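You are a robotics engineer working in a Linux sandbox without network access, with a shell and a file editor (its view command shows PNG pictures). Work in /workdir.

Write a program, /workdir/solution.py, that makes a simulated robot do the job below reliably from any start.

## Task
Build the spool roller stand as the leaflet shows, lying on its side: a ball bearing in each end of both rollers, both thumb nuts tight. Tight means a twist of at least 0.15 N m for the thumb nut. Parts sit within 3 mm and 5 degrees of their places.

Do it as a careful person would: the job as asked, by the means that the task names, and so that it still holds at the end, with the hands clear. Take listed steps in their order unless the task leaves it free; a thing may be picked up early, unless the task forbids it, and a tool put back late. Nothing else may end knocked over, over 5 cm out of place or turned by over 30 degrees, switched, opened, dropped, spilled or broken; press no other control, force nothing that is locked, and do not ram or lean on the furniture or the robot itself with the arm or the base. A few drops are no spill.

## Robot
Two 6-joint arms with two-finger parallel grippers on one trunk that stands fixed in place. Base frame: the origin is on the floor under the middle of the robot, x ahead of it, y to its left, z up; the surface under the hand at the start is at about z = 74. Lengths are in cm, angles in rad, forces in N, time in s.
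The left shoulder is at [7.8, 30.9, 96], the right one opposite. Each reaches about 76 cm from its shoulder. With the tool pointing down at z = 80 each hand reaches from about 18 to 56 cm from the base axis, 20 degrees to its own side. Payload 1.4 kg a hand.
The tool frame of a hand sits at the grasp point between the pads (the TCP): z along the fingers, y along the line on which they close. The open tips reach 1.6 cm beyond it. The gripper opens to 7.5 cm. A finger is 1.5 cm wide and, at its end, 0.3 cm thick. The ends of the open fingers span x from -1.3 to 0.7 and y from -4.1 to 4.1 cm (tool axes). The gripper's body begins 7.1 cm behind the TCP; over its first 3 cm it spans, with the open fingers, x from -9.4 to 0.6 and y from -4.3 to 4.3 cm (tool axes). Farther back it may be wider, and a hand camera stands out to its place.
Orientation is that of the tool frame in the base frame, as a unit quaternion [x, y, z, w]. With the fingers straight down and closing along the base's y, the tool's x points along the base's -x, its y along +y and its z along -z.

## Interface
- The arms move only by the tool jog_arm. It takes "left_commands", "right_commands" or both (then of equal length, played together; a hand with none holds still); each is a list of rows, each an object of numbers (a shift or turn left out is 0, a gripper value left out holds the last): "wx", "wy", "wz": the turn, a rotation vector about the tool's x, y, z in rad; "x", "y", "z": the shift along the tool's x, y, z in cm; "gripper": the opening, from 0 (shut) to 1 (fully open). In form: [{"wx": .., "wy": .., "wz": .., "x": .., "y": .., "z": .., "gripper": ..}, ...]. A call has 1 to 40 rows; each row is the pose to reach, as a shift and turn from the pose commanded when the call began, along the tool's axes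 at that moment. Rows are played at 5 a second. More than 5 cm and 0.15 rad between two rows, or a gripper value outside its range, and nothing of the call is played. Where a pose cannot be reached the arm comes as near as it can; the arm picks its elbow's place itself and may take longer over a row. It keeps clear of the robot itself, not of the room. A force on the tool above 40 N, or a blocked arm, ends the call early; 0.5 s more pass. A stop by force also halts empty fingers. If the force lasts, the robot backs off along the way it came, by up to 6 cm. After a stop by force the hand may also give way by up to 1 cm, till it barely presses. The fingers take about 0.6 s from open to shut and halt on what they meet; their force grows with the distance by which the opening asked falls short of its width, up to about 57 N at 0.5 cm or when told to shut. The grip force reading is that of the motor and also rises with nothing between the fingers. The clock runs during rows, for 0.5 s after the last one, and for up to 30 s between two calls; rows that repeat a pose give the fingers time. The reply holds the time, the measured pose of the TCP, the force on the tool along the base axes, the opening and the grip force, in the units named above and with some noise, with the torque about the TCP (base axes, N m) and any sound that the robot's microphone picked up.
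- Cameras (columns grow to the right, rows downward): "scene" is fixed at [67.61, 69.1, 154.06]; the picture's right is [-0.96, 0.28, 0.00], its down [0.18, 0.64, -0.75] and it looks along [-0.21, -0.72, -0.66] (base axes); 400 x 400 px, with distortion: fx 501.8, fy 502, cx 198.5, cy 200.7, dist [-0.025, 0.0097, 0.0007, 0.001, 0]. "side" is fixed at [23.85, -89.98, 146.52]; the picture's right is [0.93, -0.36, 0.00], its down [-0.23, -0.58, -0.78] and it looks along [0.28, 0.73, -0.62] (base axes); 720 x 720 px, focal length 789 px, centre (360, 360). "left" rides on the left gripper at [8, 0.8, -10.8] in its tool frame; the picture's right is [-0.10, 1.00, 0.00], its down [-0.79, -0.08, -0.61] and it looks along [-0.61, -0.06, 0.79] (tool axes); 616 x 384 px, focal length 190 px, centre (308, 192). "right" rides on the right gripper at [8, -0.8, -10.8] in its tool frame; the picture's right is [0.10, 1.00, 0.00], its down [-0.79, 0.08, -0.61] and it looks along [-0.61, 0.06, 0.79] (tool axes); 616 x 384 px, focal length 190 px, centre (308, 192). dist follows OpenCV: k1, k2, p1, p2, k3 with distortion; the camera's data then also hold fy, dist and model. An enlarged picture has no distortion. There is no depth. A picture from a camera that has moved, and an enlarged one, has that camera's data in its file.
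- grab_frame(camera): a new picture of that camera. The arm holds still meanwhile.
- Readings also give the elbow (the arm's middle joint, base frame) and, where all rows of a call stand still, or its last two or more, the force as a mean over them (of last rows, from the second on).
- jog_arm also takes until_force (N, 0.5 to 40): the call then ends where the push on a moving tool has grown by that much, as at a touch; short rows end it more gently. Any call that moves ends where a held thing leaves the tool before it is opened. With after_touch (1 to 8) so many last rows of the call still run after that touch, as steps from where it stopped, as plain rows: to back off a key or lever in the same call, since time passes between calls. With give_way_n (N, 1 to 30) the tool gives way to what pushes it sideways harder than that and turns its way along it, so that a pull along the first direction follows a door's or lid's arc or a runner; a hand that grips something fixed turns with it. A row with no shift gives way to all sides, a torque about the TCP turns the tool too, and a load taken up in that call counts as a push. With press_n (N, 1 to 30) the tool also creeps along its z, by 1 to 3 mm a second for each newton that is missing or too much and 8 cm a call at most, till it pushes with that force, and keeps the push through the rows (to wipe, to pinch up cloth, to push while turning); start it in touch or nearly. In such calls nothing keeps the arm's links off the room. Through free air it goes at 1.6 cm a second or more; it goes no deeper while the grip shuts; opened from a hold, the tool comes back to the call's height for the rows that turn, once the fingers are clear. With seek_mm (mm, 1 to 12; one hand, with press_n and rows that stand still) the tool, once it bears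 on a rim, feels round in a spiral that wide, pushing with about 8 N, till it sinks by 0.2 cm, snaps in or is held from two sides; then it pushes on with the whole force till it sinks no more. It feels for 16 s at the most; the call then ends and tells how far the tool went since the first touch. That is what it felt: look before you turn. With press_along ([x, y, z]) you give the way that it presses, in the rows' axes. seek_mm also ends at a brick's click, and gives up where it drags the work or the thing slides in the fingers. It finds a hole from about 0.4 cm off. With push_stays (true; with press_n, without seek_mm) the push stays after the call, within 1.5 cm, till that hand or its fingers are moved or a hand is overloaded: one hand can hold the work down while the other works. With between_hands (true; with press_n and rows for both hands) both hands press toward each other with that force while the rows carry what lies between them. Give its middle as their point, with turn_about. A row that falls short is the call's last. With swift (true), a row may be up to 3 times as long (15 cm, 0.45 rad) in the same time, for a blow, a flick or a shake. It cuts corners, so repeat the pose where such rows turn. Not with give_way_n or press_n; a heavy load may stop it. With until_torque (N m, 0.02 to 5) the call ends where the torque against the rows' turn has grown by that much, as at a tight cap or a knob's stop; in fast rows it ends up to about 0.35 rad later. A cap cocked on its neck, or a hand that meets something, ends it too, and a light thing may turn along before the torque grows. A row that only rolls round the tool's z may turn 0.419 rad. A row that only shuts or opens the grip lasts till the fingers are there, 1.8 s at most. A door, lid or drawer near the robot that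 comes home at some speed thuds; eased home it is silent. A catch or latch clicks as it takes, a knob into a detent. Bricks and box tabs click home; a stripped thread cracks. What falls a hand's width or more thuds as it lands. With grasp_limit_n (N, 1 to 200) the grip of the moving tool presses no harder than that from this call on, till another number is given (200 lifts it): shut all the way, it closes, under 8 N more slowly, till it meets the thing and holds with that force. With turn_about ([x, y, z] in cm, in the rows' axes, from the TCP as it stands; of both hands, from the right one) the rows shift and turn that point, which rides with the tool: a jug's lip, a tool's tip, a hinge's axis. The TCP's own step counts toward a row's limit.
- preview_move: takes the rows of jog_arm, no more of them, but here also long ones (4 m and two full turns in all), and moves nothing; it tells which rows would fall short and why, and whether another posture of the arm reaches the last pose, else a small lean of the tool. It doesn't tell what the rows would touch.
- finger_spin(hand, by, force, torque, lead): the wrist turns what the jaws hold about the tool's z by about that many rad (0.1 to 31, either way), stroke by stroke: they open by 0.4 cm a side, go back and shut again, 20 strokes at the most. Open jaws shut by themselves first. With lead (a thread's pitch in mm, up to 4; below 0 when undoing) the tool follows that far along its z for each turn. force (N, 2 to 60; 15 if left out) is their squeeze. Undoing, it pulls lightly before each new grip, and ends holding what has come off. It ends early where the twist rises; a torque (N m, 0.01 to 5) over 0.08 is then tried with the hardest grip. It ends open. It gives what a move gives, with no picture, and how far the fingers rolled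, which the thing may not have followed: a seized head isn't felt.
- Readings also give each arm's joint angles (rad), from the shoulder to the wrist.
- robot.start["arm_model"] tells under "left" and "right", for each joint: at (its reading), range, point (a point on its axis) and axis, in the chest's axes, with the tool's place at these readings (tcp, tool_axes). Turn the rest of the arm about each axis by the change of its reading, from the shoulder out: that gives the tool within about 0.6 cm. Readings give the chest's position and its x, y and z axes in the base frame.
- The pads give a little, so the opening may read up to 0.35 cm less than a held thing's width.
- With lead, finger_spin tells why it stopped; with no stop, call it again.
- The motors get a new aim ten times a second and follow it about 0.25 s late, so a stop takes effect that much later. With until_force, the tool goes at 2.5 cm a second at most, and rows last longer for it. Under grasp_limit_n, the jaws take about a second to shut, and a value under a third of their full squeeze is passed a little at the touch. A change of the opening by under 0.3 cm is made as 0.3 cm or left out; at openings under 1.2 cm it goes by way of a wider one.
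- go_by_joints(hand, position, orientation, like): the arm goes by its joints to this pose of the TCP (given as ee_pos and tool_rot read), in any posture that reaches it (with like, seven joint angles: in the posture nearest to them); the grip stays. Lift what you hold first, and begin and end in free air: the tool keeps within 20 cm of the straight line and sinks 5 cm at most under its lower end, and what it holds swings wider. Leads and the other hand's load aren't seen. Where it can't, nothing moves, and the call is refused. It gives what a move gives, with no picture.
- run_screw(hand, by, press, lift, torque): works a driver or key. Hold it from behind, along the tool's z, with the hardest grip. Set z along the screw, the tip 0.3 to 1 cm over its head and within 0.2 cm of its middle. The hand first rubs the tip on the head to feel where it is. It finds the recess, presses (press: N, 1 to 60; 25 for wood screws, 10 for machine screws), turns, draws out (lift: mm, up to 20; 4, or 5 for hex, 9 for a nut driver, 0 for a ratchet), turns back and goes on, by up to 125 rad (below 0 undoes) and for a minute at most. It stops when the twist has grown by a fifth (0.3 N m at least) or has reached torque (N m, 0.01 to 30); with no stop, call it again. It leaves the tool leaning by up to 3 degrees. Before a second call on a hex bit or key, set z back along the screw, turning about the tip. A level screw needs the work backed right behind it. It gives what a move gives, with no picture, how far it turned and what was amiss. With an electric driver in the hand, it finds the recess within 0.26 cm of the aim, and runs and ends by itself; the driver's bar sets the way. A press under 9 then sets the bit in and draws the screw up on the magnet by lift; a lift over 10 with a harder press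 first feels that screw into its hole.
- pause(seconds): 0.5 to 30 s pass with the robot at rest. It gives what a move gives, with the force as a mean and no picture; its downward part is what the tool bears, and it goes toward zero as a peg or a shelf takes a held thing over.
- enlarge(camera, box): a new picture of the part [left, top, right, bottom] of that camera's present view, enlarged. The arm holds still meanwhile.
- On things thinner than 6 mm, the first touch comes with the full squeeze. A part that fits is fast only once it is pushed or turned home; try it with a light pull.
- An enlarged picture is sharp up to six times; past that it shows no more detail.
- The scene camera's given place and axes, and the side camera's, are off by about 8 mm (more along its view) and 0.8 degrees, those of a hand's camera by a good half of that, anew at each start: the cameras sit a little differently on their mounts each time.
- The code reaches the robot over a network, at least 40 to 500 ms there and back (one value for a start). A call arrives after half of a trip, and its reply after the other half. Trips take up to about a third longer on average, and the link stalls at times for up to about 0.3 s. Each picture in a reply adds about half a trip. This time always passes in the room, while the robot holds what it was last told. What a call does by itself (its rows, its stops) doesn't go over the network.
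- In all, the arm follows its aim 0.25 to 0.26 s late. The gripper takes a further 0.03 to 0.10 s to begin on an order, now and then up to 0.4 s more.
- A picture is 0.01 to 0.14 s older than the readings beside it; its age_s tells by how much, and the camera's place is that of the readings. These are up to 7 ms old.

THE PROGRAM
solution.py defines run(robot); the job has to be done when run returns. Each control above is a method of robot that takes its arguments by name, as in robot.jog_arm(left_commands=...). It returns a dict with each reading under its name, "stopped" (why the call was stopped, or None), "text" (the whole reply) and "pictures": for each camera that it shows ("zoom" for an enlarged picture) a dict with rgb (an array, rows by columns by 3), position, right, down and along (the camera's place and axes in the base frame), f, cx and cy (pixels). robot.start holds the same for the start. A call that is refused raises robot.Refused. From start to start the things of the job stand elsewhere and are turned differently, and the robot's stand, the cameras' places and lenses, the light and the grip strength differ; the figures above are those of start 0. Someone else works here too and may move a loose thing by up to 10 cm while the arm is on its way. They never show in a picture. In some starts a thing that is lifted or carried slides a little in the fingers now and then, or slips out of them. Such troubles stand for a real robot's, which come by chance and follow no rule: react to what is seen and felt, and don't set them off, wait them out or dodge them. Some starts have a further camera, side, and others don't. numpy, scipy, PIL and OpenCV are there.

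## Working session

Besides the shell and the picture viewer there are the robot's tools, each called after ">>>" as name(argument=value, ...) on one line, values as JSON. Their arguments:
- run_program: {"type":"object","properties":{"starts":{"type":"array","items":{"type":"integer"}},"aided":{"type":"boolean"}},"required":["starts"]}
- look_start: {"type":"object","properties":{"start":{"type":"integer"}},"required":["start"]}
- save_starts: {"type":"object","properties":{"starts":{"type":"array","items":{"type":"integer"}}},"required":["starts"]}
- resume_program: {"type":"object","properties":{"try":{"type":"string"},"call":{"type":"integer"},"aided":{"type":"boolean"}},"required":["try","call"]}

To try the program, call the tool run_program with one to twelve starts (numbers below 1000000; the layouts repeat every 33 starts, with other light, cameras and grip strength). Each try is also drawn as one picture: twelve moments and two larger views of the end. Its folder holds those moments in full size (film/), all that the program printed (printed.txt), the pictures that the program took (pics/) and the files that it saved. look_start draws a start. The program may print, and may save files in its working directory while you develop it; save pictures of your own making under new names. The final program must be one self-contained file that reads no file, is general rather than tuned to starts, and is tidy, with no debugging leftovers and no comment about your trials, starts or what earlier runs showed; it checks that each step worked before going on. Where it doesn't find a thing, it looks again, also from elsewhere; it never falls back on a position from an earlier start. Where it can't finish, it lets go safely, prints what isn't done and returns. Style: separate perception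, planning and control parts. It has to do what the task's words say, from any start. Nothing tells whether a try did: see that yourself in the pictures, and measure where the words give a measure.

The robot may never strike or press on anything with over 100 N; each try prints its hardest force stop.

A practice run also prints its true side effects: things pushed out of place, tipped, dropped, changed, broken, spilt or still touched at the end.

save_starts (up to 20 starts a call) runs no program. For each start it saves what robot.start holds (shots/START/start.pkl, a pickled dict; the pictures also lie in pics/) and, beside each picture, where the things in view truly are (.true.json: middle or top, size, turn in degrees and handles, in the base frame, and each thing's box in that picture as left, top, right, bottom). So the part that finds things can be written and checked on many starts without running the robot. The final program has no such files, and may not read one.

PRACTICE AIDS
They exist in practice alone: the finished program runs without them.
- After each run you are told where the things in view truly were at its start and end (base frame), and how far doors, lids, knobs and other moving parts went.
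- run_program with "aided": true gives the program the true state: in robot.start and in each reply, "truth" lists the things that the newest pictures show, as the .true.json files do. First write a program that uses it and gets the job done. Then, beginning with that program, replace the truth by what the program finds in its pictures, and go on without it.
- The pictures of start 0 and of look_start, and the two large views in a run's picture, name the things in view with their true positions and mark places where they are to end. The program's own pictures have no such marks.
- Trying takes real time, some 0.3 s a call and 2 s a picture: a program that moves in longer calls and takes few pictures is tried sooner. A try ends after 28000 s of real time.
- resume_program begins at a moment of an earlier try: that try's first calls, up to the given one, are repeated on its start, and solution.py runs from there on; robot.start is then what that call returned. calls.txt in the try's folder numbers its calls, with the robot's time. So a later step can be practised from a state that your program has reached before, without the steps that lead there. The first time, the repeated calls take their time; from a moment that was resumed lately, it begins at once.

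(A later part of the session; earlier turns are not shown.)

```bash
cd /workdir && cat src/f_plan.py
```

```text
# ======================================================================================
# Planning: ways to hold each part
# ======================================================================================

FULL_OPENING = 7.5
POINTING_DOWN = np.diag([-1.0, 1.0, -1.0])
JOINT_MARGIN = 0.04
NO_PLAN = np.inf, None, None


class Trouble(Exception):
    """A step did not work out."""


class Missing(Trouble):
    """A part does not show where it should be."""


def tool_rotation(course, tilt=0.0, roll=0.0):
    """Fingers down and the camera behind them, then tilted forward along the course and rolled sideways."""
    return rot_z(course) @ rot([0, -tilt, 0]) @ POINTING_DOWN @ rot([roll, 0, 0])


def course_of(tool):
    return float(np.arctan2(-tool[0, 1], tool[1, 1]))


def tilt_of(tool):
    return float(np.arctan2(-tool[2, 0], -tool[2, 2]))


@dataclass
class Hold:
    """The tool's pose in a part's axes, the part's width between the pads, and the opening to come with."""
    tool: np.ndarray
    width: float
    opening: float
    cost: float
    swing: np.ndarray = field(default_factory=pose)       # the step that the tool makes on the part as the fingers close
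    part: np.ndarray = field(default_factory=pose)        # for a fallen part, its own axes as it is taken

    @property
    def askew(self):
        return norm(rot_vector(self.swing[:3, :3])) > DEG


def pinch(point, course, tilt, width, spare, roll=0.0, cost=0.0):
    """A hold whose fingertips come down to the level of this point, on both sides of it."""
    rotation = tool_rotation(course, tilt, roll)
    contact = np.array([0.05 + 0.5 * tilt, 0, 1.6])
    place = np.asarray(point) + UP * (0.55 - abs(contact[0])) * abs(np.sin(tilt)) - rotation @ contact
    return Hold(pose(place, rotation), width, min(width + spare, FULL_OPENING), cost)


def tilted(point, course, width, spare, best, most=45, step=5):
    """Holds at all tilts; those near the best one, in degrees, cost least."""
    return [pinch(point, course, tilt * DEG, width, spare, cost=((tilt - best) / 22) ** 2 + (tilt < 0))
            for tilt in (-25, -15, -7, *range(0, most + 1, step))]


def side_plate_holds():
    """Holds at the middle and the ends. To reach a far plate the fingers come askew, and turn it as they close."""
    holds = [replace(hold, cost=hold.cost + 1) for hold in tilted((0, 0, 0.12), 0, Plate.width, 1.8, 10)]
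    for along, tilt, askew in itertools.product((0, -5.8, 5.8), range(0, 41, 10), range(-4, 5)):
        if tilt >= 30 or not askew:
            point, cost = (along, 0, -0.25), ((tilt - 10) / 22) ** 2 + abs(along) / 2 + 1.5 * abs(askew)
            hold = pinch(point, 6 * askew * DEG, tilt * DEG, Plate.width, 1.8 + abs(askew) / 4, -2 * askew * DEG, cost)
            holds.append(replace(hold, swing=inv(hold.tool) @ pinch(point, 0, tilt * DEG, 0, 0).tool))
    return holds


def righting_holds(point, width, spare):
    """Holds on a fallen part, most of them so steep that the tool can swing through a right angle."""
    return [pinch(point, course, tilt * DEG, width, spare, cost=0.5 * (tilt < 0))
            for course in (0, np.pi) for tilt in (-35, -30, -25, 0, 20, 30, 35, 40, 45)]


HOLDS = {
    SIDE_PLATE: side_plate_holds(),
    BRACE: tilted((0, 0, 6.4), np.pi / 2, Brace.width, 1.8, 15),
    ROLLER: tilted((0, 0, 6.5), 0, 2 * Roller.flange_radius, 1.8, 15),
    BEARING: tilted((0, 0, 0.12), 0, 2 * Bearing.radius, 1.6, 10, 40),
    NUT: tilted((0, 0, 0.25), 0, 2 * Nut.radius, 1.6, 0, 40, 10),
    LYING_BRACE: righting_holds((2.2, 0, 0.12), Brace.width, 1.8),
    LYING_ROLLER: righting_holds((3.55, 0, 1.1), 2 * Roller.flange_radius, 1.8),
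}


def stand_holds(stand):
    """The stand is held by an axle, or by the side plate once a nut keeps that on."""
    if stand.has(NUT):
        return tilted((0, 0, SidePlate.seat - 0.25), 0, Plate.width, 1.8, 10, 30)
    height = 9.45 if stand.has(SIDE_PLATE) else 8.7 if stand.has(BRACE) else 7.0
    return [hold for course in np.arange(0, 360, 15) * DEG
            for hold in tilted((Plate.pitch, 0, height), course, 2 * AxlePlate.radius, 2.6, 10)]


def nut_tool(place, course, tilt):
    """The tool's pose for turning the nut whose underside is at this place."""
    return pinch(place + 0.5 * UP, course, tilt, 0, 0).tool


def steadying_holds(end):
    """Holds on one end of the side plate that lean away from the other end, in the stand's axes."""
    return [pinch((end * 6.3, 0, 8.3), np.pi * (end > 0), tilt * DEG, Plate.width, 1.8, cost=((tilt - 50) / 22) ** 2)
            for tilt in (30, 40, 50, 60)]


@dataclass
class Sweep:
    """How a hand turns a nut: the tool's tilt, and the courses at which a stroke begins and ends."""
    hand: str
    tilt: float
    first: float
    last: float

    @property
    def span(self):
        return self.first - self.last


def equivalents(shape, where):
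    """All poses in which the part would look the same."""
    step = shape.symmetry or 15 * DEG
    return np.array([where @ pose(rotation=rot_z(turn)) for turn in np.arange(0, 2 * np.pi - 1e-6, step)])


# ======================================================================================
# Planning: reach, clearance and paths
# ======================================================================================

class Planner:
    """Chooses holds, places and paths from what is believed."""
    TRAVEL_LEVEL = BENCH + 12.5       # no part on the bench reaches up to here
    RUN_IN = 0.9
    BACK_OFF = np.array([0.011, 0, 0, 0, 0.03, 0.04])

    def __init__(self, belief, bench):
        self.belief, self.bench = belief, bench
        self.tried = []               # the hands and poses with which the present part has not been got hold of

    def obstacles(self, without=()):
        """Points on the known parts, and points on whatever else covers the bench."""
        parts = [apply(t.pose, t.shape.skin()) for t in self.belief.things if t not in without]
        return np.vstack(parts + [np.zeros((0, 3))]), self.bench.clutter()

    @staticmethod
    def clearance(tool, opening, obstacles):
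        """The gaps that the fingers leave, and that the rest of the hand leaves."""
        parts, clutter = (apply(inv(tool), p[np.linalg.norm(p - tool[:3, 3], axis=1) < 34]) for p in obstacles)
        fingers = gripper_solids(opening)[:-1]
        near = parts[np.linalg.norm(parts, axis=1) < 14]
        finger_gap = min(solid.distance(near).min(initial=9.0) for solid in fingers)
        if min(apply(tool, solid.skin)[:, 2].min() for solid in fingers) < BENCH:
            finger_gap = 0.0
        everything = np.vstack([parts, clutter])
        hand_gap = min(min(solid.distance(everything).min(initial=9.0), apply(tool, solid.skin)[:, 2].min() - BENCH)
                       for solid in (GRIPPER_BODY, HAND_CAMERA, WRIST))
        return finger_gap, hand_gap

    def reach_costs(self, hand, tools, rises):
        """What each of these tool poses costs in posture, when the tool has to be that much higher too."""
        costs = 0.0
        for rise in rises:
            joints, room = self.belief.joints_for(hand, pose(UP * rise) @ tools)
            gap = self.body_gap(self.belief.chains[hand].forward(joints))
            elbow = 8 * np.clip(0.9 - joints[..., 2], 0, None) + 2 * np.clip(joints[..., 2] - 2.5, 0, None)
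            awkward = 4 * np.clip(0.2 - room, 0, None) + 0.15 * joints[..., 5] ** 2 + elbow + np.clip(2.5 - gap, 0, None)
            costs = np.maximum(costs, np.where((room > JOINT_MARGIN) & (gap > 1.2), awkward, np.inf))
        return costs + self.repeat_costs(hand, tools)

    @staticmethod
    def body_gap(tools):
        """How far a hand in each of these poses is from the robot's body."""
        balls = HAND_BALLS @ np.swapaxes(tools[..., :3, :3], -1, -2) + tools[..., None, :3, 3]
        return (ROBOT_BODY.distance(balls) - HAND_RADII).min(-1)

    def repeat_costs(self, hand, tools):
        """A pose like one that has failed is dear, and one like two that have failed is ruled out."""
        count = sum((np.linalg.norm(tools[..., :3, 3] - tried[:3, 3], axis=-1) < 2)
                    & (np.sum(tools[..., :3, :3] * tried[:3, :3], axis=(-1, -2)) > 1 + 2 * np.cos(35 * DEG))
                    for each, tried in self.tried if each == hand)
        return np.where(count < 2, 3.0 * count, np.inf)

    def best_of(self, tools, costs, opening, obstacles):
        """The cheapest of these tool poses once clearance is counted in, as its cost and index."""
        best = np.inf, 0
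        for index in np.argsort(costs):
            if costs[index] >= best[0]:
                break
            finger_gap, hand_gap = self.clearance(tools[index], opening, obstacles)
            if finger_gap > 0.05 and hand_gap > 0.3:
                best = min(best, (costs[index] + 2 * max(0.8 - finger_gap, 0) + max(2 - hand_gap, 0), index))
        return best

    def best_pose(self, hand, shape, where, tool, opening, rises, obstacles):
        """The best of the poses that look like where, for a part that is held so; gives its cost too."""
        choices = equivalents(shape, where)
        tools = choices @ tool
        cost, index = self.best_of(tools, self.reach_costs(hand, tools, rises), opening, obstacles)
        return cost, choices[index]

    def transfer(self, thing, goal, rises, holds=None, hands=HANDS, way=None):
        """The cost, the hand and the hold, in the thing's axes, that take it to the goal best.

        At the goal it is upright, unless way is the shape that it has when fallen.
        """
        shape, way = thing.shape, way or thing.shape.part
        obstacles = self.obstacles([thing])
        holds = HOLDS[shape] if holds is None else holds
        starts, ends = equivalents(shape, thing.pose), equivalents(way, goal) @ way.inner @ inv(shape.inner)
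        picks = starts @ np.array([hold.tool for hold in holds])[:, None]
        places = ends @ np.array([hold.tool @ hold.swing for hold in holds])[:, None]
        best = NO_PLAN
        for hand in hands:
            pick_costs, place_costs = self.reach_costs(hand, picks, (0, 3.5)), self.reach_costs(hand, places, rises)
            bounds = pick_costs.min(1) + place_costs.min(1) + [hold.cost for hold in holds]
            for k in np.argsort(bounds):
                if bounds[k] >= best[0]:
                    break
                hold = holds[k]
                pick_cost, index = self.best_of(picks[k], pick_costs[k], hold.opening, obstacles)
                place_cost, _ = self.best_of(places[k], place_costs[k], hold.width + 0.7, obstacles)
                if pick_cost + place_cost + hold.cost < best[0]:
                    turn = inv(thing.pose) @ starts[index]
                    part = turn @ shape.inner if isinstance(shape, Fallen) else hold.part
                    best = pick_cost + place_cost + hold.cost, hand, replace(hold, tool=turn @ hold.tool, part=part)
        return best

    def rooms(self, shape, spots, without=None):
        """How much bare bench a part would have around it in each of these poses."""
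        bare = self.bench.bare & (self.bench.inland > 1.5)
        if without:
            bare |= self.bench.beneath(without.shape, without.pose, 1.0)
        for thing in self.belief.things:
            if thing is not without:
                bare &= ~self.bench.beneath(thing.shape, thing.pose, 1.5 if thing.shape.height > 5 else 0.5)
        outline = np.einsum("sij,nj->sni", spots[:, :3, :3], shape.skin()[::4]) + spots[:, None, :3, 3]
        return self.bench.distances(bare)[self.bench.index(outline)].min(1)

    def spot_costs(self, spots):
        """How ill these poses suit the stand: far from a hand, askew, short of room, or in the way of low parts."""
        room = self.rooms(PLATE, spots, self.belief.stand)
        axles = spots[:, None, :2, 3] + spots[:, None, :2, 0] * [[-Plate.pitch], [Plate.pitch]]
        far = np.max([np.linalg.norm(axles - chain.shoulder[:2], axis=-1).max(1) for chain in self.belief.chains.values()], 0)
        askew = np.arcsin(np.clip(np.abs(spots[:, 0, 0]), 0, 1))
        costs = (np.clip(far - 47, 0, None) / 8) ** 2 + (askew / (28 * DEG)) ** 3 + (np.clip(5 - room, 0, None) / 3) ** 2
        costs += (np.clip(np.abs(spots[:, 0, 3] - 40) - 2, 0, None) / 7) ** 2
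        for thing in self.belief.things:
            if thing.shape.height < 5:
                local = np.einsum("sji,snj->sni", spots[:, :3, :3], apply(thing.pose, thing.shape.skin()[::7]) - spots[:, None, :3, 3])
                gaps = np.linalg.norm(np.clip(np.abs(local[..., :2]) - [Plate.length / 2, Plate.width / 2], 0, None), axis=-1)
                costs += (np.clip(5.5 - gaps.mean(1), 0, None) / 1.2) ** 2
        return np.where(room > 0.9, costs, np.inf)

    def work_spots(self):
        """Better poses for the stand than its present one, the best first."""
        stand = self.belief.stand
        grid = itertools.product(np.arange(33, 56), np.arange(-18, 19), np.arange(60, 121, 7.5) * DEG)
        spots = np.array([pose((x, y, BENCH), rot_z(turn)) for x, y, turn in grid])
        costs = self.spot_costs(spots)
        present = self.spot_costs(stand.pose[None])[0] if stand else np.inf
        return self.spread_out(spots, np.where(costs + 0.8 < present, costs, np.inf), 2.5)

    def free_spots(self, shape, near):
        """Poses in which a part has room on the bench, the nearest first."""
        turns = np.arange(0, max(shape.symmetry, DEG), np.pi / 6)
        places = [(x, y, BENCH) for x, y in itertools.product(np.arange(28, 56), np.arange(-46, 47))]
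        spots = np.array([pose(place, rot_z(turn)) for place in places for turn in turns]).reshape(len(places), -1, 4, 4)
        room = self.rooms(shape, spots.reshape(-1, 4, 4)).reshape(len(places), -1).min(1)
        costs = np.linalg.norm(spots[:, 0, :2, 3] - near[:2], axis=1) + 6 * np.clip(6 - room, 0, None)
        chosen = self.spread_out(spots[:, 0], np.where(room > 1.0, costs, np.inf), 5.0)
        return [spot @ pose(rotation=rot_z(turn)) for spot in chosen for turn in turns]

    @staticmethod
    def spread_out(spots, costs, apart, count=8):
        chosen = []
        for index in np.argsort(costs):
            if np.isinf(costs[index]) or len(chosen) == count:
                break
            if all(norm(spots[index, :3, 3] - other[:3, 3]) > apart for other in chosen):
                chosen.append(spots[index])
        return chosen

    def nearer_hand(self, point):
        return min(HANDS, key=lambda hand: norm(point[:2] - self.belief.chains[hand].shoulder[:2]))

    def vantage(self, hand, point, swerve=0.0):
        """A pose from which the hand's camera sees this point clear of the fingers."""
        course = self.belief.chains[hand].bearing(point) + swerve
        for tilt in np.arange(0, 36, 5) * DEG:
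            rotation = tool_rotation(course, tilt)
            camera = rotation @ Belief.CAMERA_AT
            ahead = (BENCH + 18 + camera[2] - point[2]) * np.tan(tilt + 20 * DEG)
            place = np.r_[point[:2] - camera[:2] - ahead * radial(course)[:2], BENCH + 18]
            tool = pose(np.maximum(place, [28.5, -np.inf, 0]), rotation)
            if self.belief.joints_for(hand, tool)[1] > JOINT_MARGIN:
                break
        return tool

    @staticmethod
    def gap_between(tools, openings):
        """The room that two hands leave between them."""
        solids = [[s.moved(tool) for s in gripper_solids(opening) + [HAND_CAMERA, WRIST]]
                  for tool, opening in zip(tools, openings)]
        skins = [np.vstack([solid.skin for solid in hand]) for hand in solids]
        return min(solid.distance(skin).min() for hand, skin in zip(solids, skins[::-1]) for solid in hand)

    def sweep(self, hand, place, tilts, partner):
        """The cost of the best stroke for a nut at this place, and that stroke; partner is the other tool's pose."""
        obstacles = self.obstacles()
        step, most = 10 * DEG, 16
        courses = self.belief.chains[hand].bearing(place) + step * np.arange(-12, 13)
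        best = np.inf, None
        for tilt in tilts:
            tools = np.array([nut_tool(place, course, tilt) for course in courses])
            costs = self.reach_costs(hand, tools, (-0.7, 2.5))
            for k in np.flatnonzero(np.isfinite(costs)):
                gap = min(self.clearance(tools[k], 2 * Nut.radius + 1.2, obstacles)[1],
                          self.gap_between((tools[k], partner), (4.0, Plate.width)) - 1.2)
                costs[k] += max(2 - gap, 0) if gap > 0.3 else np.inf
            for count in range(3, most + 1):
                means = np.convolve(costs, np.ones(count + 1) / (count + 1), "valid")
                cost = means.min() + 2 * (most / count - 1) + tilt ** 2
                if cost < best[0]:
                    best = cost, Sweep(hand, tilt, courses[means.argmin() + count], courses[means.argmin()])
        return best

    def teamwork(self, stand, end):
        """How one hand steadies the stand while the other turns the nut at this end: cost, hold and sweep."""
        place = apply(stand, (end * Plate.pitch, 0, Nut.seat))
        hand = "left" if place[1] > stand[1, 3] else "right"
        best = NO_PLAN
        for hold in steadying_holds(-end):
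            tools = stand @ hold.tool[None]
            cost, _ = self.best_of(tools, self.reach_costs(OTHER[hand], tools, (0, 3)), hold.opening, self.obstacles())
            if cost + hold.cost < best[0]:
                extra, sweep = self.sweep(hand, place, np.arange(10, 41, 10) * DEG, tools[0])
                best = min(best, (cost + hold.cost + extra, hold, sweep), key=lambda plan: plan[0])
        return best

    def arc(self, hand, start, centre, angle, step, sink=0.0):
        """Joints that turn the tool clockwise about the vertical through a point while it sinks."""
        shares = np.linspace(0, 1, int(abs(angle) / step) + 2)[1:]
        turns = np.array([pose(centre - UP * sink * share, rot_z(-angle * share)) for share in shares])
        return self.eased(hand, turns @ pose(-centre) @ start)

    def way_back(self, hand, target, centre):
        """Joints that pause for the fingers to open, lift them off a nut, and wind the tool back and down on the target."""
        here, gate = self.belief.tool(hand), shifted(target, UP * (self.RUN_IN + 0.7))
        clear = shifted(here, UP * max(gate[2, 3] - here[2, 3], 0.1))
        angle = wrap(course_of(target) - course_of(here) - np.pi / 2) + np.pi / 2
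        above = pose(centre, rot_z(-angle)) @ pose(-centre) @ gate
        return np.vstack([self.eased(hand, np.array([here] * 4)), self.line(hand, clear, 0.7), self.line(hand, above, 1.0, clear),
                          self.arc(hand, above, centre, -angle, 0.14),
                          self.run_in(hand, self.eased(hand, target[None])[0], self.BACK_OFF)])

    def eased(self, hand, targets):
        """Joints for these poses, each tilted outward and drawn inward as far as it takes to reach it."""
        chain = self.belief.chains[hand]
        joints, room = self.belief.joints_for(hand, targets)
        for tilt in np.arange(2, 60, 2) * DEG:
            short = np.flatnonzero(room < JOINT_MARGIN / 2)
            if not len(short):
                return joints
            outward = radial(chain.bearing(targets[short, :3, 3]))
            turns = Rotation.from_rotvec(np.cross(outward, UP) * tilt).as_matrix()
            places = targets[short, :3, 3] - outward * max(tilt - 20 * DEG, 0) * 20
            joints[short], room[short] = self.belief.joints_for(hand, poses(places, turns @ targets[short, :3, :3]))
        raise Trouble(f"the {hand} hand cannot reach {targets[-1, :3, 3].round(1)}")

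    def line(self, hand, target, step, start=None):
        """Joints along a straight line, in steps of about that many cm."""
        start = self.belief.tool(hand) if start is None else start
        change = difference(start, target)
        count = int(np.ceil(max(norm(change[:3]) / step, norm(change[3:]) / min(0.08 * step, 0.11), 1e-3)))
        return self.eased(hand, np.array([stepped(start, change * k / count) for k in range(1, count + 1)]))

    def lifted(self, hand, tool):
        """The same pose, raised till the hand and its load pass over everything."""
        points = [FINGERS[1][0].skin, HAND_CAMERA.skin]
        load = self.belief.loads[hand]
        if load:
            points.append(apply(load.pose, load.shape.skin()))
        return shifted(tool, UP * max(0.0, self.TRAVEL_LEVEL - apply(tool, np.vstack(points))[:, 2].min()))

    def route(self, hand, target):
        """Joints that raise the hand, and joints that swing it across and bring it straight down on the target."""
        start = self.belief.tool(hand)
        rise = self.line(hand, self.lifted(hand, start), 1.8)
        gate = shifted(target, UP * self.RUN_IN)
        above = self.lifted(hand, gate)
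        descent = np.vstack([self.eased(hand, above[None]), self.line(hand, gate, 1.8, above)])
        shares = np.linspace(0, 1, 200)[:, None]
        joints = rise[-1] + (descent[0] - rise[-1]) * shares
        tools = self.belief.tool(hand, joints)
        spans = np.array([difference(a, b) for a, b in itertools.pairwise(tools)])
        length = np.maximum(np.linalg.norm(spans[:, :3], axis=1) / 3.2, np.linalg.norm(spans[:, 3:], axis=1) / 0.11)
        count = int(np.ceil(1.25 * length.sum())) + 1
        phases = np.linspace(0, 1, count + 1)[1:]
        picked = np.searchsorted(np.cumsum(length), (phases - 0.25 * np.sin(2 * np.pi * phases) / (2 * np.pi)) * length.sum())
        swing = self.eased(hand, np.array([self.lifted(hand, tool) for tool in tools[np.minimum(picked, 199)]]))
        return rise, np.vstack([swing, descent, self.run_in(hand, self.eased(hand, target[None])[0], self.BACK_OFF)])

    def run_in(self, hand, goal, back_off):
        """The last stretch to a goal, on which each joint moves the same way every time and so takes up its play."""
        gate = self.eased(hand, shifted(self.belief.tool(hand, goal), UP * self.RUN_IN)[None])[0]
        drops, sides = np.array([[1, 1, 1, 0.8, 0.55, 0.3, 0.1, 0], [1, 1, 1, 0.6, 0.25, 0, 0, 0]])[..., None]
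        return goal + (gate - goal) * drops - back_off * sides

    def correction(self, hand, target, point):
        """A hop that brings a point on the tool to where the target has it, sparing the sticky wrist if it can."""
        joints = self.belief.joints[hand]
        change = self.eased(hand, target[None])[0] - joints
        if np.abs(change[4:]).max() > 0.009:
            return self.run_in(hand, joints + change, self.BACK_OFF)
        tool, motion = self.belief.chains[hand].motion(joints)
        effect = np.diag([1, 1, 1, 3, 3, 3]) @ carried(tool[:3, :3] @ point, np.eye(3)) @ motion
        change[:4] += np.linalg.lstsq(effect[:, :4], effect[:, 4:] @ change[4:], rcond=None)[0]
        change[4:] = 0
        return self.run_in(hand, joints + change, self.BACK_OFF * [1, 0, 0, 0, 0, 0])
```

```bash
cd /workdir && cat src/g_arm.py src/h_cell.py src/i_scout.py
```

```text
# ======================================================================================
# Control: one arm and its gripper
# ======================================================================================

KEEP = np.nan                     # as an opening: the fingers stay as they are


class Arm:
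    """Plays paths of joint angles, leading each joint by what its friction held it back at the last arrival."""
    ROW_KEYS = ("x", "y", "z", "wx", "wy", "wz")
    ROWS_PER_CALL = 40
    USUAL_LAG = np.array([0.001, 0.003, 0.006, -0.011, 0.006, 0.01])

    def __init__(self, robot, hand, belief):
        self.robot, self.hand, self.belief = robot, hand, belief
        self.chain = belief.chains[hand]
        self.command = tool_reading(robot.start, hand)
        self.lead = self.lag = self.USUAL_LAG
        self.reply = robot.start
        self.squeezing = False
        self.partner = None

    @property
    def joints(self):
        return self.belief.joints[self.hand]

    @property
    def width(self):
        return self.belief.openings[self.hand]

    @property
    def twist(self):
        """The torque on the tool about the vertical."""
        return float(self.reply[self.hand + "_moment"][2])

    def take_reply(self, reply):
        self.reply = reply
        rough = np.array(reply[self.hand + "_joint angles"])[self.chain.used]
        self.belief.arm_moved(self.hand, self.chain.inverse(tool_reading(reply, self.hand), rough)[0])
        self.belief.openings[self.hand] = float(reply[self.hand + "_width"])

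    def check_load(self):
        load = self.belief.loads[self.hand]
        if load and self.width < max(load.width - 0.5, load.width / 2):
            self.belief.loads[self.hand] = None
            self.belief.lose(load.shape, self.belief.tool(self.hand) @ load.pose)
            raise Trouble(f"the {load.shape.name} has left the fingers")

    def send(self, commands, openings=KEEP):
        """Plays commanded poses, each with its opening of the fingers; tells whether all of them were played.

        A stop makes the measured pose the commanded one, for both arms.
        """
        steps = self.in_small_steps(commands, np.broadcast_to(openings, len(commands)))
        for first in range(0, len(steps), self.ROWS_PER_CALL):
            chunk = steps[first:first + self.ROWS_PER_CALL]
            rows = [self.row(*step) for step in chunk]
            self.take_reply(self.robot.jog_arm(**{self.hand + "_commands": rows}))
            cut_short = self.reply["stopped"] or "out of reach" in self.reply["text"]
            self.command = tool_reading(self.reply, self.hand) if cut_short else chunk[-1][0]
            if self.reply["stopped"]:
                self.partner.take_reply(self.reply)
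                self.partner.command = tool_reading(self.reply, self.partner.hand)
            self.check_load()
            if cut_short:
                return False
        return True

    def row(self, command, opening):
        row = dict(zip(self.ROW_KEYS, map(float, difference(self.command, command))))
        if not np.isnan(opening):
            row["gripper"] = float(np.clip(opening / FULL_OPENING, 0, 1))
            self.squeezing = opening == 0
        return row

    def in_small_steps(self, commands, openings):
        steps = []
        for (before, after), opening in zip(itertools.pairwise([self.command, *commands]), openings):
            change = difference(before, after)
            count = int(max(norm(change[:3]) / 4.6, norm(change[3:]) / 0.145)) + 1
            steps += [(blend(before, after, k / count), opening) for k in range(1, count + 1)]
        return steps

    def follow(self, path, lead, openings=()):
        """Plays joint angles; the fingers take the openings row by row, and keep the last one."""
        aims = np.clip(np.vstack([path, path[-1]]) + lead, self.chain.low + 0.002, self.chain.high - 0.002)
        return self.send(self.chain.forward(aims), np.r_[openings, np.full(len(aims), KEEP)][:len(aims)])

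    def arrive(self, path, openings=(), gain=1.0, aloft=False):
        """Follows a path that ends in free air, and learns how far the joints stay behind.

        Aloft, where nothing can hold the arm up, a large lag means that the command is not what it was taken to be.
        """
        if not self.follow(path, self.lead, openings):
            return False
        lag = self.lead + path[-1] - self.joints
        if lag[3] > 0.035 and self.joints[3] > self.chain.high[3] - 0.2:
            self.chain.high[3] = self.joints[3]
            return False
        if aloft and np.abs(lag - self.USUAL_LAG).max() > 0.035:
            self.lead = self.lag = self.USUAL_LAG
            self.command = self.chain.forward(self.joints + self.lag)
            return False
        if np.abs(lag).max() > 0.05:
            return False
        self.lag, self.lead = lag, self.lead + (lag - self.lead) * [gain, gain, gain, gain, 1, 1]
        return True

    def grip(self, *openings):
        """Moves the fingers alone, through these openings."""
        return self.send([self.command] * len(openings), openings)


# ======================================================================================
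# Control: both hands together
# ======================================================================================

class Cell:
    """Both hands with their eyes, and the small moves that every step is made of."""

    def __init__(self, robot):
        self.belief = Belief(robot.start)
        self.bench = BenchMap()
        self.planner = Planner(self.belief, self.bench)
        self.arms = {hand: Arm(robot, hand, self.belief) for hand in HANDS}
        self.eyes = {hand: Eye(robot, hand, self.belief) for hand in HANDS}
        for hand, arm in self.arms.items():
            arm.partner = self.arms[OTHER[hand]]

    def tool(self, hand):
        return self.belief.tool(hand)

    def travel(self, hand, target, opening=KEEP):
        """Goes to a pose over all the parts; the fingers take the opening once they are clear."""
        aloft = self.planner.lifted(hand, target)[2, 3] < target[2, 3] + 0.1
        for _ in range(3):
            rise, rest = self.planner.route(hand, target)
            if self.arms[hand].arrive(np.vstack([rise, rest]), [KEEP] * (len(rise) + 1) + [opening], aloft=aloft):
                return
        raise Trouble(f"the {hand} arm did not get to its place")

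    def nudge(self, hand, target, point=FINGERTIPS, gain=1.0):
        if not self.arms[hand].arrive(self.planner.correction(hand, target, point), gain=gain):
            raise Trouble(f"the {hand} arm was held up")

    def slide(self, hand, target, step=1.0, start=None):
        arm = self.arms[hand]
        return arm.follow(self.planner.line(hand, target, step, start), arm.lag)

    def rise(self, hand, height, step=0.5):
        self.slide(hand, shifted(self.tool(hand), UP * height), step)

    def shut(self, hand, width):
        """Closes the fingers; tells whether they have met something that wide."""
        self.arms[hand].grip(*[width + 0.2] * 2, *[0] * 4)
        return self.grips(hand, width)

    def grips(self, hand, width):
        return -0.45 < self.arms[hand].width - width < 0.25

    def let_go(self, hand):
        arm = self.arms[hand]
        self.belief.loads[hand] = None
        arm.grip(*[arm.width + 0.5] * 4, *[arm.width + 1.2] * 2)
        self.belief.arm_pushed(hand)

    def withdraw(self, hand):
        """Frees the fingers of anything but a load, and raises the hand above the parts."""
        if self.arms[hand].squeezing and not self.belief.loads[hand]:
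            self.let_go(hand)
        self.slide(hand, self.planner.lifted(hand, self.tool(hand)), 1.0)

    def park(self, hand):
        """Takes the hand out of the other one's way; a load stays well over the bench."""
        side = SIDES[hand]
        place = pose((25, side * 46, 97), tool_rotation(side * 30 * DEG, 10 * DEG))
        if self.belief.loads[hand]:
            tilt = np.clip(tilt_of(self.tool(hand)), 0, 40 * DEG)
            place = self.planner.lifted(hand, pose((42, side * 38, BENCH), tool_rotation(0, tilt)))
        if norm(self.tool(hand)[:3, 3] - place[:3, 3]) > 4:
            self.travel(hand, place)

    def look_from(self, hand, view):
        """A wide picture from this pose of the tool."""
        self.park(OTHER[hand])
        view = self.planner.lifted(hand, view)
        if norm(difference(self.tool(hand), view)) > 1.5:
            self.travel(hand, view)
        return self.eyes[hand].snap()

    def finds(self, hand, thing, pictures=None):
        """Looks at a thing, and once more if it does not show at first."""
        if self.eyes[hand].locate(thing, pictures):
            return True
        self.belief.arm_pushed(hand)
        self.belief.loosen(thing, 0.5, 0.08)
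        return self.eyes[hand].locate(thing)

    def locate(self, hand, thing, shift, turn, pictures=None):
        """Looks at a thing that may have moved by about so much; a loose part that has gone is forgotten."""
        self.belief.loosen(thing, shift, turn)
        if not self.finds(hand, thing, pictures):
            self.forget(thing)
            raise Missing(f"the {thing.shape.name} is not where it was")

    def forget(self, thing):
        if thing is not self.belief.stand:
            self.belief.remove(thing)
            self.belief.lose(thing.shape, thing.pose)

    def review(self, hand, picture, near):
        """Forgets the loose parts around a place that are no longer there; tells whether all still are."""
        around = [thing for thing in self.belief.things if thing is not self.belief.stand
                  and norm(thing.place[:2] - near[:2]) < 20 and self.eyes[hand].share_in_view(thing) > 0.8]
        gone = [thing for thing in around if not self.finds(hand, thing, [picture])]
        for thing in gone:
            self.forget(thing)
        return not gone

    def come_down(self, hand, target, opening=KEEP):
        """Travels to a pose over the bench, after a look whether anything around there has been moved."""
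        self.travel(hand, self.planner.lifted(hand, target), opening)
        if not self.review(hand, self.eyes[hand].snap(), target[:3, 3]):
            raise Missing("a part is not where it was")
        self.travel(hand, target)

    def reach_for(self, hand, thing, hold, rise):
        """Brings the open fingers down around a thing, looking at it on the way."""
        self.come_down(hand, shifted(thing.pose @ hold.tool, UP * rise), hold.opening)
        self.locate(hand, thing, 0.2, 0.02)
        self.nudge(hand, shifted(thing.pose @ hold.tool, UP * (rise - 0.9)))
        self.rise(hand, (thing.pose @ hold.tool)[2, 3] - self.tool(hand)[2, 3])
        self.locate(hand, thing, 0.05, 0.01)


class Plunge:
    """Moves a hand along the vertical through its present pose, which has the given level."""

    def __init__(self, cell, hand, level):
        self.cell, self.hand, self.level = cell, hand, level
        self.zero = shifted(cell.tool(hand), -UP * level)

    def to(self, level, step):
        if level != self.level:
            self.cell.slide(self.hand, shifted(self.zero, UP * level), step, shifted(self.zero, UP * self.level))
            self.level = level


# ======================================================================================
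# The job: finding the parts
# ======================================================================================

def kind_of(shape):
    return PLATE if isinstance(shape, Plate) else shape


class Scout:
    """Looks over the bench for parts."""
    VIEWS = (((40, 16, 93), 45, 0), ((46, 40, 93), 55, 5), ((47, 24, 93), -20, 10),      # place, course and tilt
             ((40, 8, 93), -70, 0), ((29, 16, 93), 0, 0))                                # of the left hand

    def __init__(self, cell):
        self.cell, self.belief, self.planner = cell, cell.belief, cell.planner
        self.votes = collections.Counter()         # how much oftener each thing has been seen than missed
        self.surveyed = False

    def views(self, hand):
        side = SIDES[hand]
        return [pose((x, side * y, z), tool_rotation(side * course * DEG, tilt * DEG))
                for (x, y, z), course, tilt in self.VIEWS]

    def calibrate(self, hand):
        self.cell.park(OTHER[hand])
        for view in self.views(hand):
            self.cell.travel(hand, view)
            if self.cell.eyes[hand].calibrate():
                return
        raise Trouble(f"the {hand} camera does not show the fingers clearly")

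    def survey(self):
        """Finds the parts and the bare bench; seeing the parts from many sides also tells the arms' errors."""
        shots = []
        for hand, eye in self.cell.eyes.items():
            self.calibrate(hand)
            for view in self.views(hand):
                picture = self.cell.look_from(hand, view)
                shots.append((eye, picture, self.belief.joints[hand]))
                self.recount(eye, picture)
                for kind in (PLATE, BRACE, ROLLER, NUT, BEARING):
                    self.votes.update(self.discover(eye, picture, kind, kind.rests[0], 0.6 if kind is PLATE else 0.02))
        self.sort_out()
        self.cell.bench.draw([eye.aim(picture, self.belief.tool(eye.hand, joints)) for eye, picture, joints in shots])
        self.surveyed = True

    def recount(self, eye, picture):
        for thing in sorted(self.belief.things, key=lambda thing: thing.shape.depth_error):
            if norm(thing.place - picture.pose[:3, 3]) < 55 and eye.share_in_view(thing) > 0.8:
                self.votes[thing] += 1 if eye.locate(thing, [picture]) or eye.locate(thing) else -1
                if not self.votes[thing]:
                    self.belief.remove(thing)

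    def taken(self, kind, where, but=None):
        """Whether a known part of this kind is at this place."""
        pieces = [piece for thing in self.belief.things if thing is not but for piece in thing.shape.pieces(thing.pose)]
        middles = [apply(other, UP * shape.height / 2) for shape, other in pieces if kind_of(shape) is kind.part]
        return any(norm(middle[:2] - where[:2, 3]) < min(2 * LOOKS[kind].spread, 5.0) for middle in middles)

    def discover(self, eye, picture, kind, rest, rise):
        """Takes those sightings into the belief, one by one, that a close-up bears out."""
        for where in sightings(eye.aim(picture), colour_masks(picture), kind, rest):
            if self.taken(kind, where):
                continue
            thing = self.belief.add(kind, where, 1.0, 0.15 if LOOKS[kind].long else 2.0, rise)
            if eye.share_in_view(thing) > 0.8 and eye.examine(thing, [picture]).good(kind.evidence - 0.05, 10):
                fit = eye.examine(thing, [eye.snap(apply(where, kind.skin()), 2.0)])
                if fit.good(kind.evidence + 0.1) and not self.taken(kind, fit.pose, thing) and self.belief.correct(eye.hand, thing, fit):
                    yield thing
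                    continue
            self.belief.remove(thing)

    def sort_out(self):
        """Tells the plates apart by their height, and keeps the parts that have been seen most often."""
        for plate in self.belief.all(PLATE):
            plate.shape = AXLE_PLATE if plate.place[2] < BENCH + PLATE.rests[0] else SIDE_PLATE
        for shape, count in NEEDED.items():
            for thing in sorted(self.belief.all(shape), key=lambda thing: -self.votes[thing])[count:]:
                self.belief.remove(thing)
        for plate in self.belief.all(AXLE_PLATE) + self.belief.all(SIDE_PLATE):
            self.settle(plate)

    def settle(self, thing):
        """Puts a thing whose height was open on what it usually rests on, if it is about that high."""
        rest = min(thing.shape.rests, key=lambda rest: abs(BENCH + rest - thing.place[2]))
        if thing.shape is AXLE_PLATE or thing.place[2] < BENCH or abs(BENCH + rest - thing.place[2]) < 0.45:
            self.belief.rest_at(thing, rest)
        if thing.shape is AXLE_PLATE:
            thing.shape = Stand()

    def around(self, point):
        """Wide pictures of a place from three sides, each with the eye that took it."""
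        hand = self.planner.nearer_hand(point)
        for swerve in (0, 50, -50):
            yield self.cell.eyes[hand], self.cell.look_from(hand, self.planner.vantage(hand, point, swerve * DEG))

    def tour(self, point):
        """Wide pictures of a place, and then of all the bench."""
        yield from self.around(point)
        first = self.planner.nearer_hand(point)
        for hand in (first, OTHER[first]):
            for view in self.views(hand):
                yield self.cell.eyes[hand], self.cell.look_from(hand, view)

    def restock(self):
        for shape in NEEDED:
            if self.belief.lacking(shape) > 0:
                self.search(shape)

    def search(self, shape):
        """Looks for a part, upright or fallen, beginning where it was seen last."""
        near = np.r_[self.belief.last_seen[shape][:2], BENCH]
        ways = [way for way in LOOKS if way.part is kind_of(shape)]
        for eye, picture in self.tour(near):
            self.cell.review(eye.hand, picture, near)
            for way in ways:
                for thing in self.discover(eye, picture, way, np.mean((shape if way is PLATE else way).rests), 0.6):
                    if way is PLATE:
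                        low = thing.place[2] < BENCH + PLATE.rests[0]
                        thing.shape = AXLE_PLATE if low and not self.belief.stand else SIDE_PLATE
                    self.settle(thing)
                    if self.belief.lacking(shape) <= 0:
                        return
        raise Trouble(f"a {shape.name} is nowhere to be seen")

    def find_stand(self):
        """Makes sure where the stand is, and looks for it if it has gone."""
        stand = self.belief.stand
        for eye, picture in self.tour(stand.place + 6 * UP):
            before = stand.pose
            self.belief.loosen(stand, 0.3, 0.03)
            if eye.share_in_view(stand) > 0.25 and eye.locate(stand):
                return
            for where in stand_sightings(eye.aim(picture), stand.shape):
                if not self.taken(PLATE, where, stand) and self.is_stand(eye, where, heading(before)):
                    return
            self.belief.put(stand, before, 1.0, 0.1)
        raise Trouble("the stand is nowhere to be seen")

    def is_stand(self, eye, where, last_heading):
        """Tries the stand both ways round at a sighting; in doubt it has been turned the shorter way."""
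        stand = self.belief.stand
        picture = eye.snap(apply(where, stand.shape.skin()), 2.5)
        trials = []
        for guess in equivalents(stand.shape, where):
            self.belief.put(stand, guess, 1.0, 0.15)
            fit = eye.examine(stand, [picture])
            if fit.good(0.7):
                trials.append((fit.matched.mean() + 0.01 * np.cos(heading(guess) - last_heading), fit.pose))
        if trials:
            self.belief.put(stand, max(trials, key=lambda trial: trial[0])[1], 0.4, 0.03, 0.3)
            self.belief.rest_at(stand, 0.0)
        return bool(trials) and eye.locate(stand, [picture])
```

```bash
cd /workdir && cat src/j_fitter.py src/l_job.py
```

```text
# ======================================================================================
# The job: taking a part and fitting it
# ======================================================================================

GRIP_DOUBT = doubt_of(0.3, 0.04, 0.3, 0.01, 0.1, 0.01)


@dataclass
class Seat:
    """Where a part belongs on the stand, and how far above that it first touches and is let go."""
    shape: Shape
    pose: np.ndarray
    entry: float
    release: float

    @property
    def span(self):
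        """How far from the part's middle its fit is decided."""
        return {SIDE_PLATE: Plate.pitch, BRACE: Brace.tab_width / 2}.get(self.shape, 0.0)

    @property
    def tolerance(self):
        return 0.07 if self.span else 0.085

    @property
    def slack(self):
        """How far above its height of release the part may stay."""
        return 0.7 if self.shape is BEARING else 0.4

    @property
    def rises(self):
        return 0, self.entry - self.release + 2.5

    def goal(self, stand):
        return stand.pose @ shifted(self.pose, UP * self.release)


def seated(shape, end, height, release, touch=AxlePlate.height):
    return Seat(shape, pose((end * Plate.pitch, 0, height)), touch - height, release)


WAYS_ON = {LYING_ROLLER: [ROLLER, LYING_ROLLER]}       # how a part may be put down on its way to the stand
ENDS = (-1, 1)
SEATS = [*(seated(BEARING, end, 0.9, 0.8) for end in ENDS),
         seated(BRACE, 0, 0.1, -0.1, touch=Plate.thickness),
         *(seated(ROLLER, end, 1.0, -0.1) for end in ENDS),
         *(seated(BEARING, end, 7.7, 0.75) for end in ENDS),
         seated(SIDE_PLATE, 0, SidePlate.seat, -0.1)]


def gripped(in_hand, hold):
    """Flat pads centre a part between them and take its roll away."""
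    in_hand = inv(hold.swing) @ in_hand
    contact = apply(hold.tool @ hold.swing, FINGERTIPS)
    axis = in_hand[:3, 2]
    rotation = turn_between(axis, axis * [1, 0, 1]) @ in_hand[:3, :3]
    return pose(apply(in_hand, contact) * [1, 0, 1] - rotation @ contact, rotation)


class Fitter:
    """Takes parts and puts them on the stand."""

    def __init__(self, cell, scout):
        self.cell, self.belief, self.planner, self.scout = cell, cell.belief, cell.planner, scout
        self.settled = None           # the pose in which the stand was set out
        self.seat = SEATS[0]          # the seat that is being filled

    def pick(self, hand, thing, hold):
        cell = self.cell
        cell.park(OTHER[hand])
        self.planner.tried.append((hand, thing.pose @ hold.tool))
        cell.reach_for(hand, thing, hold, max(thing.shape.height + 3.2 - hold.tool[2, 3], 2.5))
        in_hand = gripped(inv(cell.tool(hand)) @ thing.pose, hold)
        if not cell.shut(hand, hold.width):
            if hold.askew and cell.arms[hand].width > hold.width:
                self.draw_nearer(hand, thing)
            raise Trouble(f"the fingers missed the {thing.shape.name}")
        self.planner.tried.clear()
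        self.belief.loads[hand] = Load(thing.shape.part, in_hand @ hold.part, cell.arms[hand].width)
        self.belief.remove(thing)
        if thing.place[2] < BENCH + 0.3:
            cell.bench.bare |= cell.bench.beneath(thing.shape, thing.pose, 1.0)
        cell.rise(hand, 3.0)
        self.belief.arm_pushed(hand)
        self.locate_load(hand)

    def draw_nearer(self, hand, thing):
        """Pulls a far part that has jammed askew in the fingers to where it can be taken more squarely."""
        shift = -3.0 * radial(self.belief.chains[hand].bearing(thing.place))
        self.cell.slide(hand, shifted(self.cell.tool(hand), shift), 0.4)
        self.belief.put(thing, shifted(thing.pose, shift), 1.0, 0.15, 0.1)
        self.cell.withdraw(hand)
        self.cell.locate(hand, thing, 0, 0)

    def locate_load(self, hand, picture=None):
        eye = self.cell.eyes[hand]
        if not (eye.locate_load(GRIP_DOUBT, picture) or eye.locate_load(9 * GRIP_DOUBT)):
            raise Missing(f"the {self.belief.loads[hand].shape.name} does not show in the fingers")

    def best_goal(self, hand, way, goals, rises):
        """The first of these poses, or one that looks like it, in which the hand can put its load down this way.

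        A part that sits deep in the fingers has to be let go a little higher.
        """
        load, obstacles = self.belief.loads[hand], self.planner.obstacles()
        tool = way.inner @ inv(load.pose)
        for lift, goal in itertools.product((0, 0.2, 0.4, 0.6, 0.8), goals):
            cost, best = self.planner.best_pose(hand, way, shifted(goal, UP * lift), tool, load.width + 1.0, rises, obstacles)
            if np.isfinite(cost):
                return best
        raise Trouble(f"the {way.name} cannot be put down as it is held")

    def set_down(self, hand, spots, way=None):
        """Puts the load on the bench, in the first of these poses that the hand reaches."""
        cell, load = self.cell, self.belief.loads[hand]
        way = way or load.shape
        goal = self.best_goal(hand, way, spots, (0.5, 2)) @ way.inner
        cell.park(OTHER[hand])
        cell.come_down(hand, shifted(goal, 2 * UP) @ inv(load.pose))
        with contextlib.suppress(Missing):
            self.locate_load(hand)
        cell.nudge(hand, shifted(goal, UP) @ inv(load.pose))
        cell.rise(hand, goal[2, 3] - 0.25 - (cell.tool(hand) @ load.pose)[2, 3], 0.2)
        where = upright(cell.tool(hand) @ load.pose @ inv(way.inner))
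        cell.let_go(hand)
        thing = self.belief.add(way, shifted(where, UP * (BENCH - where[2, 3])), 0.3, 0.05)
        cell.withdraw(hand)
        cell.locate(hand, thing, 0, 0)

    def put_aside(self, hand):
        load = self.belief.loads[hand]
        if load:
            self.set_down(hand, self.planner.free_spots(load.shape, self.cell.tool(hand)[:3, 3]))

    def settle_stand(self):
        """Brings the stand to where both hands can work on it, unless it is there."""
        stand, hand = self.belief.stand, self.belief.holder_of(Stand)
        if hand:
            self.set_down(hand, self.planner.work_spots())
        elif self.settled is None or norm(difference(self.settled, stand.pose) * [1, 1, 0, 0, 0, 10]) > 3:
            spots, free = self.planner.work_spots(), [hand for hand in HANDS if not self.belief.loads[hand]]
            for spot in spots:
                _, hand, hold = self.planner.transfer(stand, spot, (0, 2), stand_holds(stand.shape), free)
                if hand:
                    self.pick(hand, stand, hold)
                    self.set_down(hand, [spot] + spots)
                    break
        self.settled = self.belief.stand.pose

    def fetch(self, shape, plan):
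        """Takes up the handiest part of this shape, by the plan that each gives; tells which hand has it."""
        for _ in range(3):
            self.scout.restock()
            (_, hand, hold), thing = min(((plan(thing), thing) for thing in self.belief.all(shape)),
                                         key=lambda option: option[0][0])
            if hand:
                self.pick(hand, thing, hold)
                return hand
            self.relay(shape, plan)
        raise Trouble(f"no hand can bring a {shape.name} to the stand")

    def relay(self, shape, plan):
        """Moves a part to where the plan works for it; if none can be moved, the stand has to make way."""
        for thing in self.belief.all(shape):
            for way in WAYS_ON.get(thing.shape, [thing.shape]):
                for spot in self.planner.free_spots(way, (thing.place + self.belief.stand.place) / 2):
                    _, hand, hold = self.planner.transfer(thing, spot, (0, 2), way=way)
                    if hand and plan(Thing(way, spot))[1]:
                        self.pick(hand, thing, hold)
                        return self.set_down(hand, [spot], way)
        self.settled = None
        raise Trouble(f"no hand can take the {shape.name}")

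    def fit(self, seat):
        stand, self.seat = self.belief.stand, seat
        if stand.shape.has(seat.shape, seat.pose):
            return
        hand = self.belief.holder_of(type(seat.shape)) or self.fetch(
            seat.shape, lambda thing: self.planner.transfer(thing, seat.goal(stand), seat.rises))
        goal = self.best_goal(hand, seat.shape, [seat.goal(stand)], seat.rises)
        local = inv(stand.pose) @ goal
        seat = replace(seat, pose=pose(seat.pose[:3, 3], local[:3, :3]), release=local[2, 3] - seat.pose[2, 3])
        self.cell.park(OTHER[hand])
        self.insert(hand, seat)
        self.belief.lose(seat.shape, goal)
        self.cell.let_go(hand)
        self.cell.rise(hand, 1.5)
        if self.height_in_seat(hand, seat.shape, seat.pose) is None:
            raise Missing(f"the {seat.shape.name} does not show in its seat")

    def height_in_seat(self, hand, shape, seat):
        """How far above this pose on the stand the part shows, if it does; the belief follows the answer."""
        eye, stand = self.cell.eyes[hand], self.belief.stand
        stand.shape = stand.shape.plus(shape, seat)
        self.belief.loosen(stand, 0.15, 0.02)
        pictures = [eye.close_up(stand), eye.snap(apply(stand.pose @ seat, shape.skin()))]
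        step = eye.part_on_stand(shape, seat, pictures[1]) if self.cell.finds(hand, stand, pictures) else None
        if step is not None and abs(step[2]) < 0.3:
            return step[2]
        stand.shape = stand.shape.without(shape, seat)
        return None

    def inspect(self):
        """Looks from several sides whether a part that was lost near its seat is in it."""
        seat = self.seat
        place = (self.belief.stand.pose @ seat.pose)[:3, 3]
        if self.belief.lacking(seat.shape) > 0 and norm(self.belief.last_seen[seat.shape][:2] - place[:2]) < 6:
            for eye, _ in self.scout.around(place + UP * seat.shape.height / 2):
                if self.height_in_seat(eye.hand, seat.shape, seat.pose) is not None:
                    return

    def measure(self, hand, seat, shift=0.0):
        """Looks at the part in the fingers, and at the stand, which may have been pushed by about so much."""
        eye, load, stand = self.cell.eyes[hand], self.belief.loads[hand], self.belief.stand
        near = np.vstack([apply(self.cell.tool(hand) @ load.pose, load.shape.skin()),
                          apply(stand.pose @ seat.pose, UP * (seat.entry - 1.5))])
        self.belief.loosen(stand, shift, shift / 10)
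        pictures = [eye.close_up(stand), eye.snap(near, 0.8)]
        self.locate_load(hand, pictures[1])
        self.cell.locate(hand, stand, 0, 0, pictures)

    def offset(self, hand, seat):
        return difference(self.belief.stand.pose @ seat.pose, self.cell.tool(hand) @ self.belief.loads[hand].pose)

    def above(self, hand, seat, rise):
        return self.belief.stand.pose @ shifted(seat.pose, UP * rise) @ inv(self.belief.loads[hand].pose)

    def miss(self, hand, seat):
        """How far the part's worst point is beside its way down."""
        offset = self.offset(hand, seat)
        return np.hypot(offset[0], abs(offset[1]) + abs(offset[5]) * seat.span)

    def approach(self, hand, seat):
        """Brings the part over its seat, by way of a place from which the side plate does not hide the stand."""
        self.belief.loosen(self.belief.stand, 0.2, 0.02)
        if seat.shape is SIDE_PLATE:
            target = self.above(hand, seat, seat.entry + 2.0)
            ahead, aside = unit(target[:3, :2].T * [1, 1, 0]) * [[-1], [1]]
            views = np.array([shifted(target, ahead * a + aside * b) for a in (0, 2, 4) for b in (-8, -6.5, 6.5, 8)])
            costs = 0.1 * self.planner.reach_costs(hand, views, (0,)) + 0.01 * np.linalg.norm(views - target, axis=(1, 2))
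            costs -= [self.cell.eyes[hand].share_in_view(self.belief.stand, view) for view in views]
            self.cell.travel(hand, views[costs.argmin()])
            self.measure(hand, seat)
        self.cell.travel(hand, self.above(hand, seat, seat.entry + 1.5))
        self.measure(hand, seat)

    def line_up(self, hand, seat):
        """Corrects the hand till the part is over its seat, and gets less strict if that takes long."""
        for count in range(1, 10):
            point = self.belief.loads[hand].pose[:3, 3]
            self.cell.nudge(hand, self.above(hand, seat, seat.entry + 0.4), point, max(1 / count, 0.25))
            self.measure(hand, seat)
            if self.miss(hand, seat) < seat.tolerance * max(1, (count + 1) / 5 if seat.span else count / 6):
                return
        raise Trouble(f"the {seat.shape.name} does not come to rest over its seat")

    def level_reached(self, hand, seat):
        """How high over its seat the part is; a push bends the arm in ways that only a look shows."""
        self.belief.arm_pushed(hand)
        with contextlib.suppress(Missing):
            self.measure(hand, seat, 0.1)
        return self.offset(hand, seat)[2]

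    def aimed_anew(self, hand, seat):
        """A part that rests on the axle's tip is at a known height, which tells how far its look errs along the view."""
        tool, stand = self.cell.tool(hand), self.belief.stand
        ray = unit(apply(tool, self.belief.loads[hand].pose[:3, 3]) - apply(tool, Belief.CAMERA_AT)) @ stand.pose[:3, :3]
        error = (self.offset(hand, seat)[2] - seat.entry + 0.05) / min(ray[2], -0.4)
        return replace(seat, pose=shifted(seat.pose, ray * np.clip(0.8 * error, -0.2, 0.2)))

    def insert(self, hand, seat):
        self.approach(hand, seat)
        for _ in range(3):
            self.line_up(hand, seat)
            plunge = Plunge(self.cell, hand, self.offset(hand, seat)[2])
            inside = max(seat.entry - 0.75, seat.release)
            plunge.to(inside, 0.14)
            if self.offset(hand, seat)[2] < inside + 0.12 or self.level_reached(hand, seat) < inside + 0.4:
                if inside - seat.release > 2:
                    plunge.to(seat.release + 1.2, 0.5)
                for overdrive in (0, 0.3, 0.6):
                    plunge.to(seat.release - overdrive, 0.14)
                    if self.level_reached(hand, seat) < seat.release + seat.slack:
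                        return
            elif not seat.span:
                seat = self.aimed_anew(hand, seat)
            plunge.to(seat.entry + 1.3, 0.4)
            self.measure(hand, seat, 0.2)
        raise Trouble(f"the {seat.shape.name} does not go in")


# ======================================================================================
# The job: the steps of the leaflet
# ======================================================================================

class Job:
    TRIES = 7

    def __init__(self, robot):
        self.cell = Cell(robot)
        self.belief = self.cell.belief
        self.scout = Scout(self.cell)
        self.fitter = Fitter(self.cell, self.scout)
        self.spinner = Spinner(self.cell, self.fitter)
        self.mishaps = (Trouble, robot.Refused, np.linalg.LinAlgError)

    def steps(self):
        yield "finding the parts", self.scout.survey
        yield "setting out the axle plate", self.set_out
        for seat in SEATS:
            yield f"fitting a {seat.shape.name}", functools.partial(self.fitter.fit, seat)
        for end in ENDS:
            yield "fastening a thumb nut", functools.partial(self.spinner.fasten, end)

    def set_out(self):
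        self.scout.restock()
        self.fitter.settle_stand()

    def attempt(self, step):
        """Does a step; after a mishap it takes stock and tries again."""
        for count in range(self.TRIES):
            try:
                if count:
                    self.recover(regrasp=count % 3 == 0)
                return step()
            except self.mishaps:
                if count == self.TRIES - 1:
                    raise

    def recover(self, regrasp):
        self.with_both_hands(self.cell.withdraw, self.cell.park)
        if not self.scout.surveyed:
            return
        if self.belief.stand:
            self.fitter.inspect()
            self.scout.find_stand()
        self.set_out()
        for hand, load in self.belief.loads.items():
            if regrasp and load and load.shape is not BRACE:
                self.fitter.put_aside(hand)

    def with_both_hands(self, *moves):
        """Makes each move with each hand, as far as it goes."""
        for move, hand in itertools.product(moves, HANDS):
            with contextlib.suppress(*self.mishaps):
                move(hand)

    def clear_hands(self):
        """Puts down whatever the hands still hold, and takes them away from the work."""
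        self.with_both_hands(self.cell.withdraw, self.fitter.put_aside, self.cell.park)

    def build(self):
        steps = list(self.steps())
        for index, (_, step) in enumerate(steps):
            try:
                self.attempt(step)
            except self.mishaps as mishap:
                print(f"Stopped because {mishap}. Not done: {', '.join(name for name, _ in steps[index:])}.")
                break
        self.clear_hands()


def run(robot):
    Job(robot).build()
```

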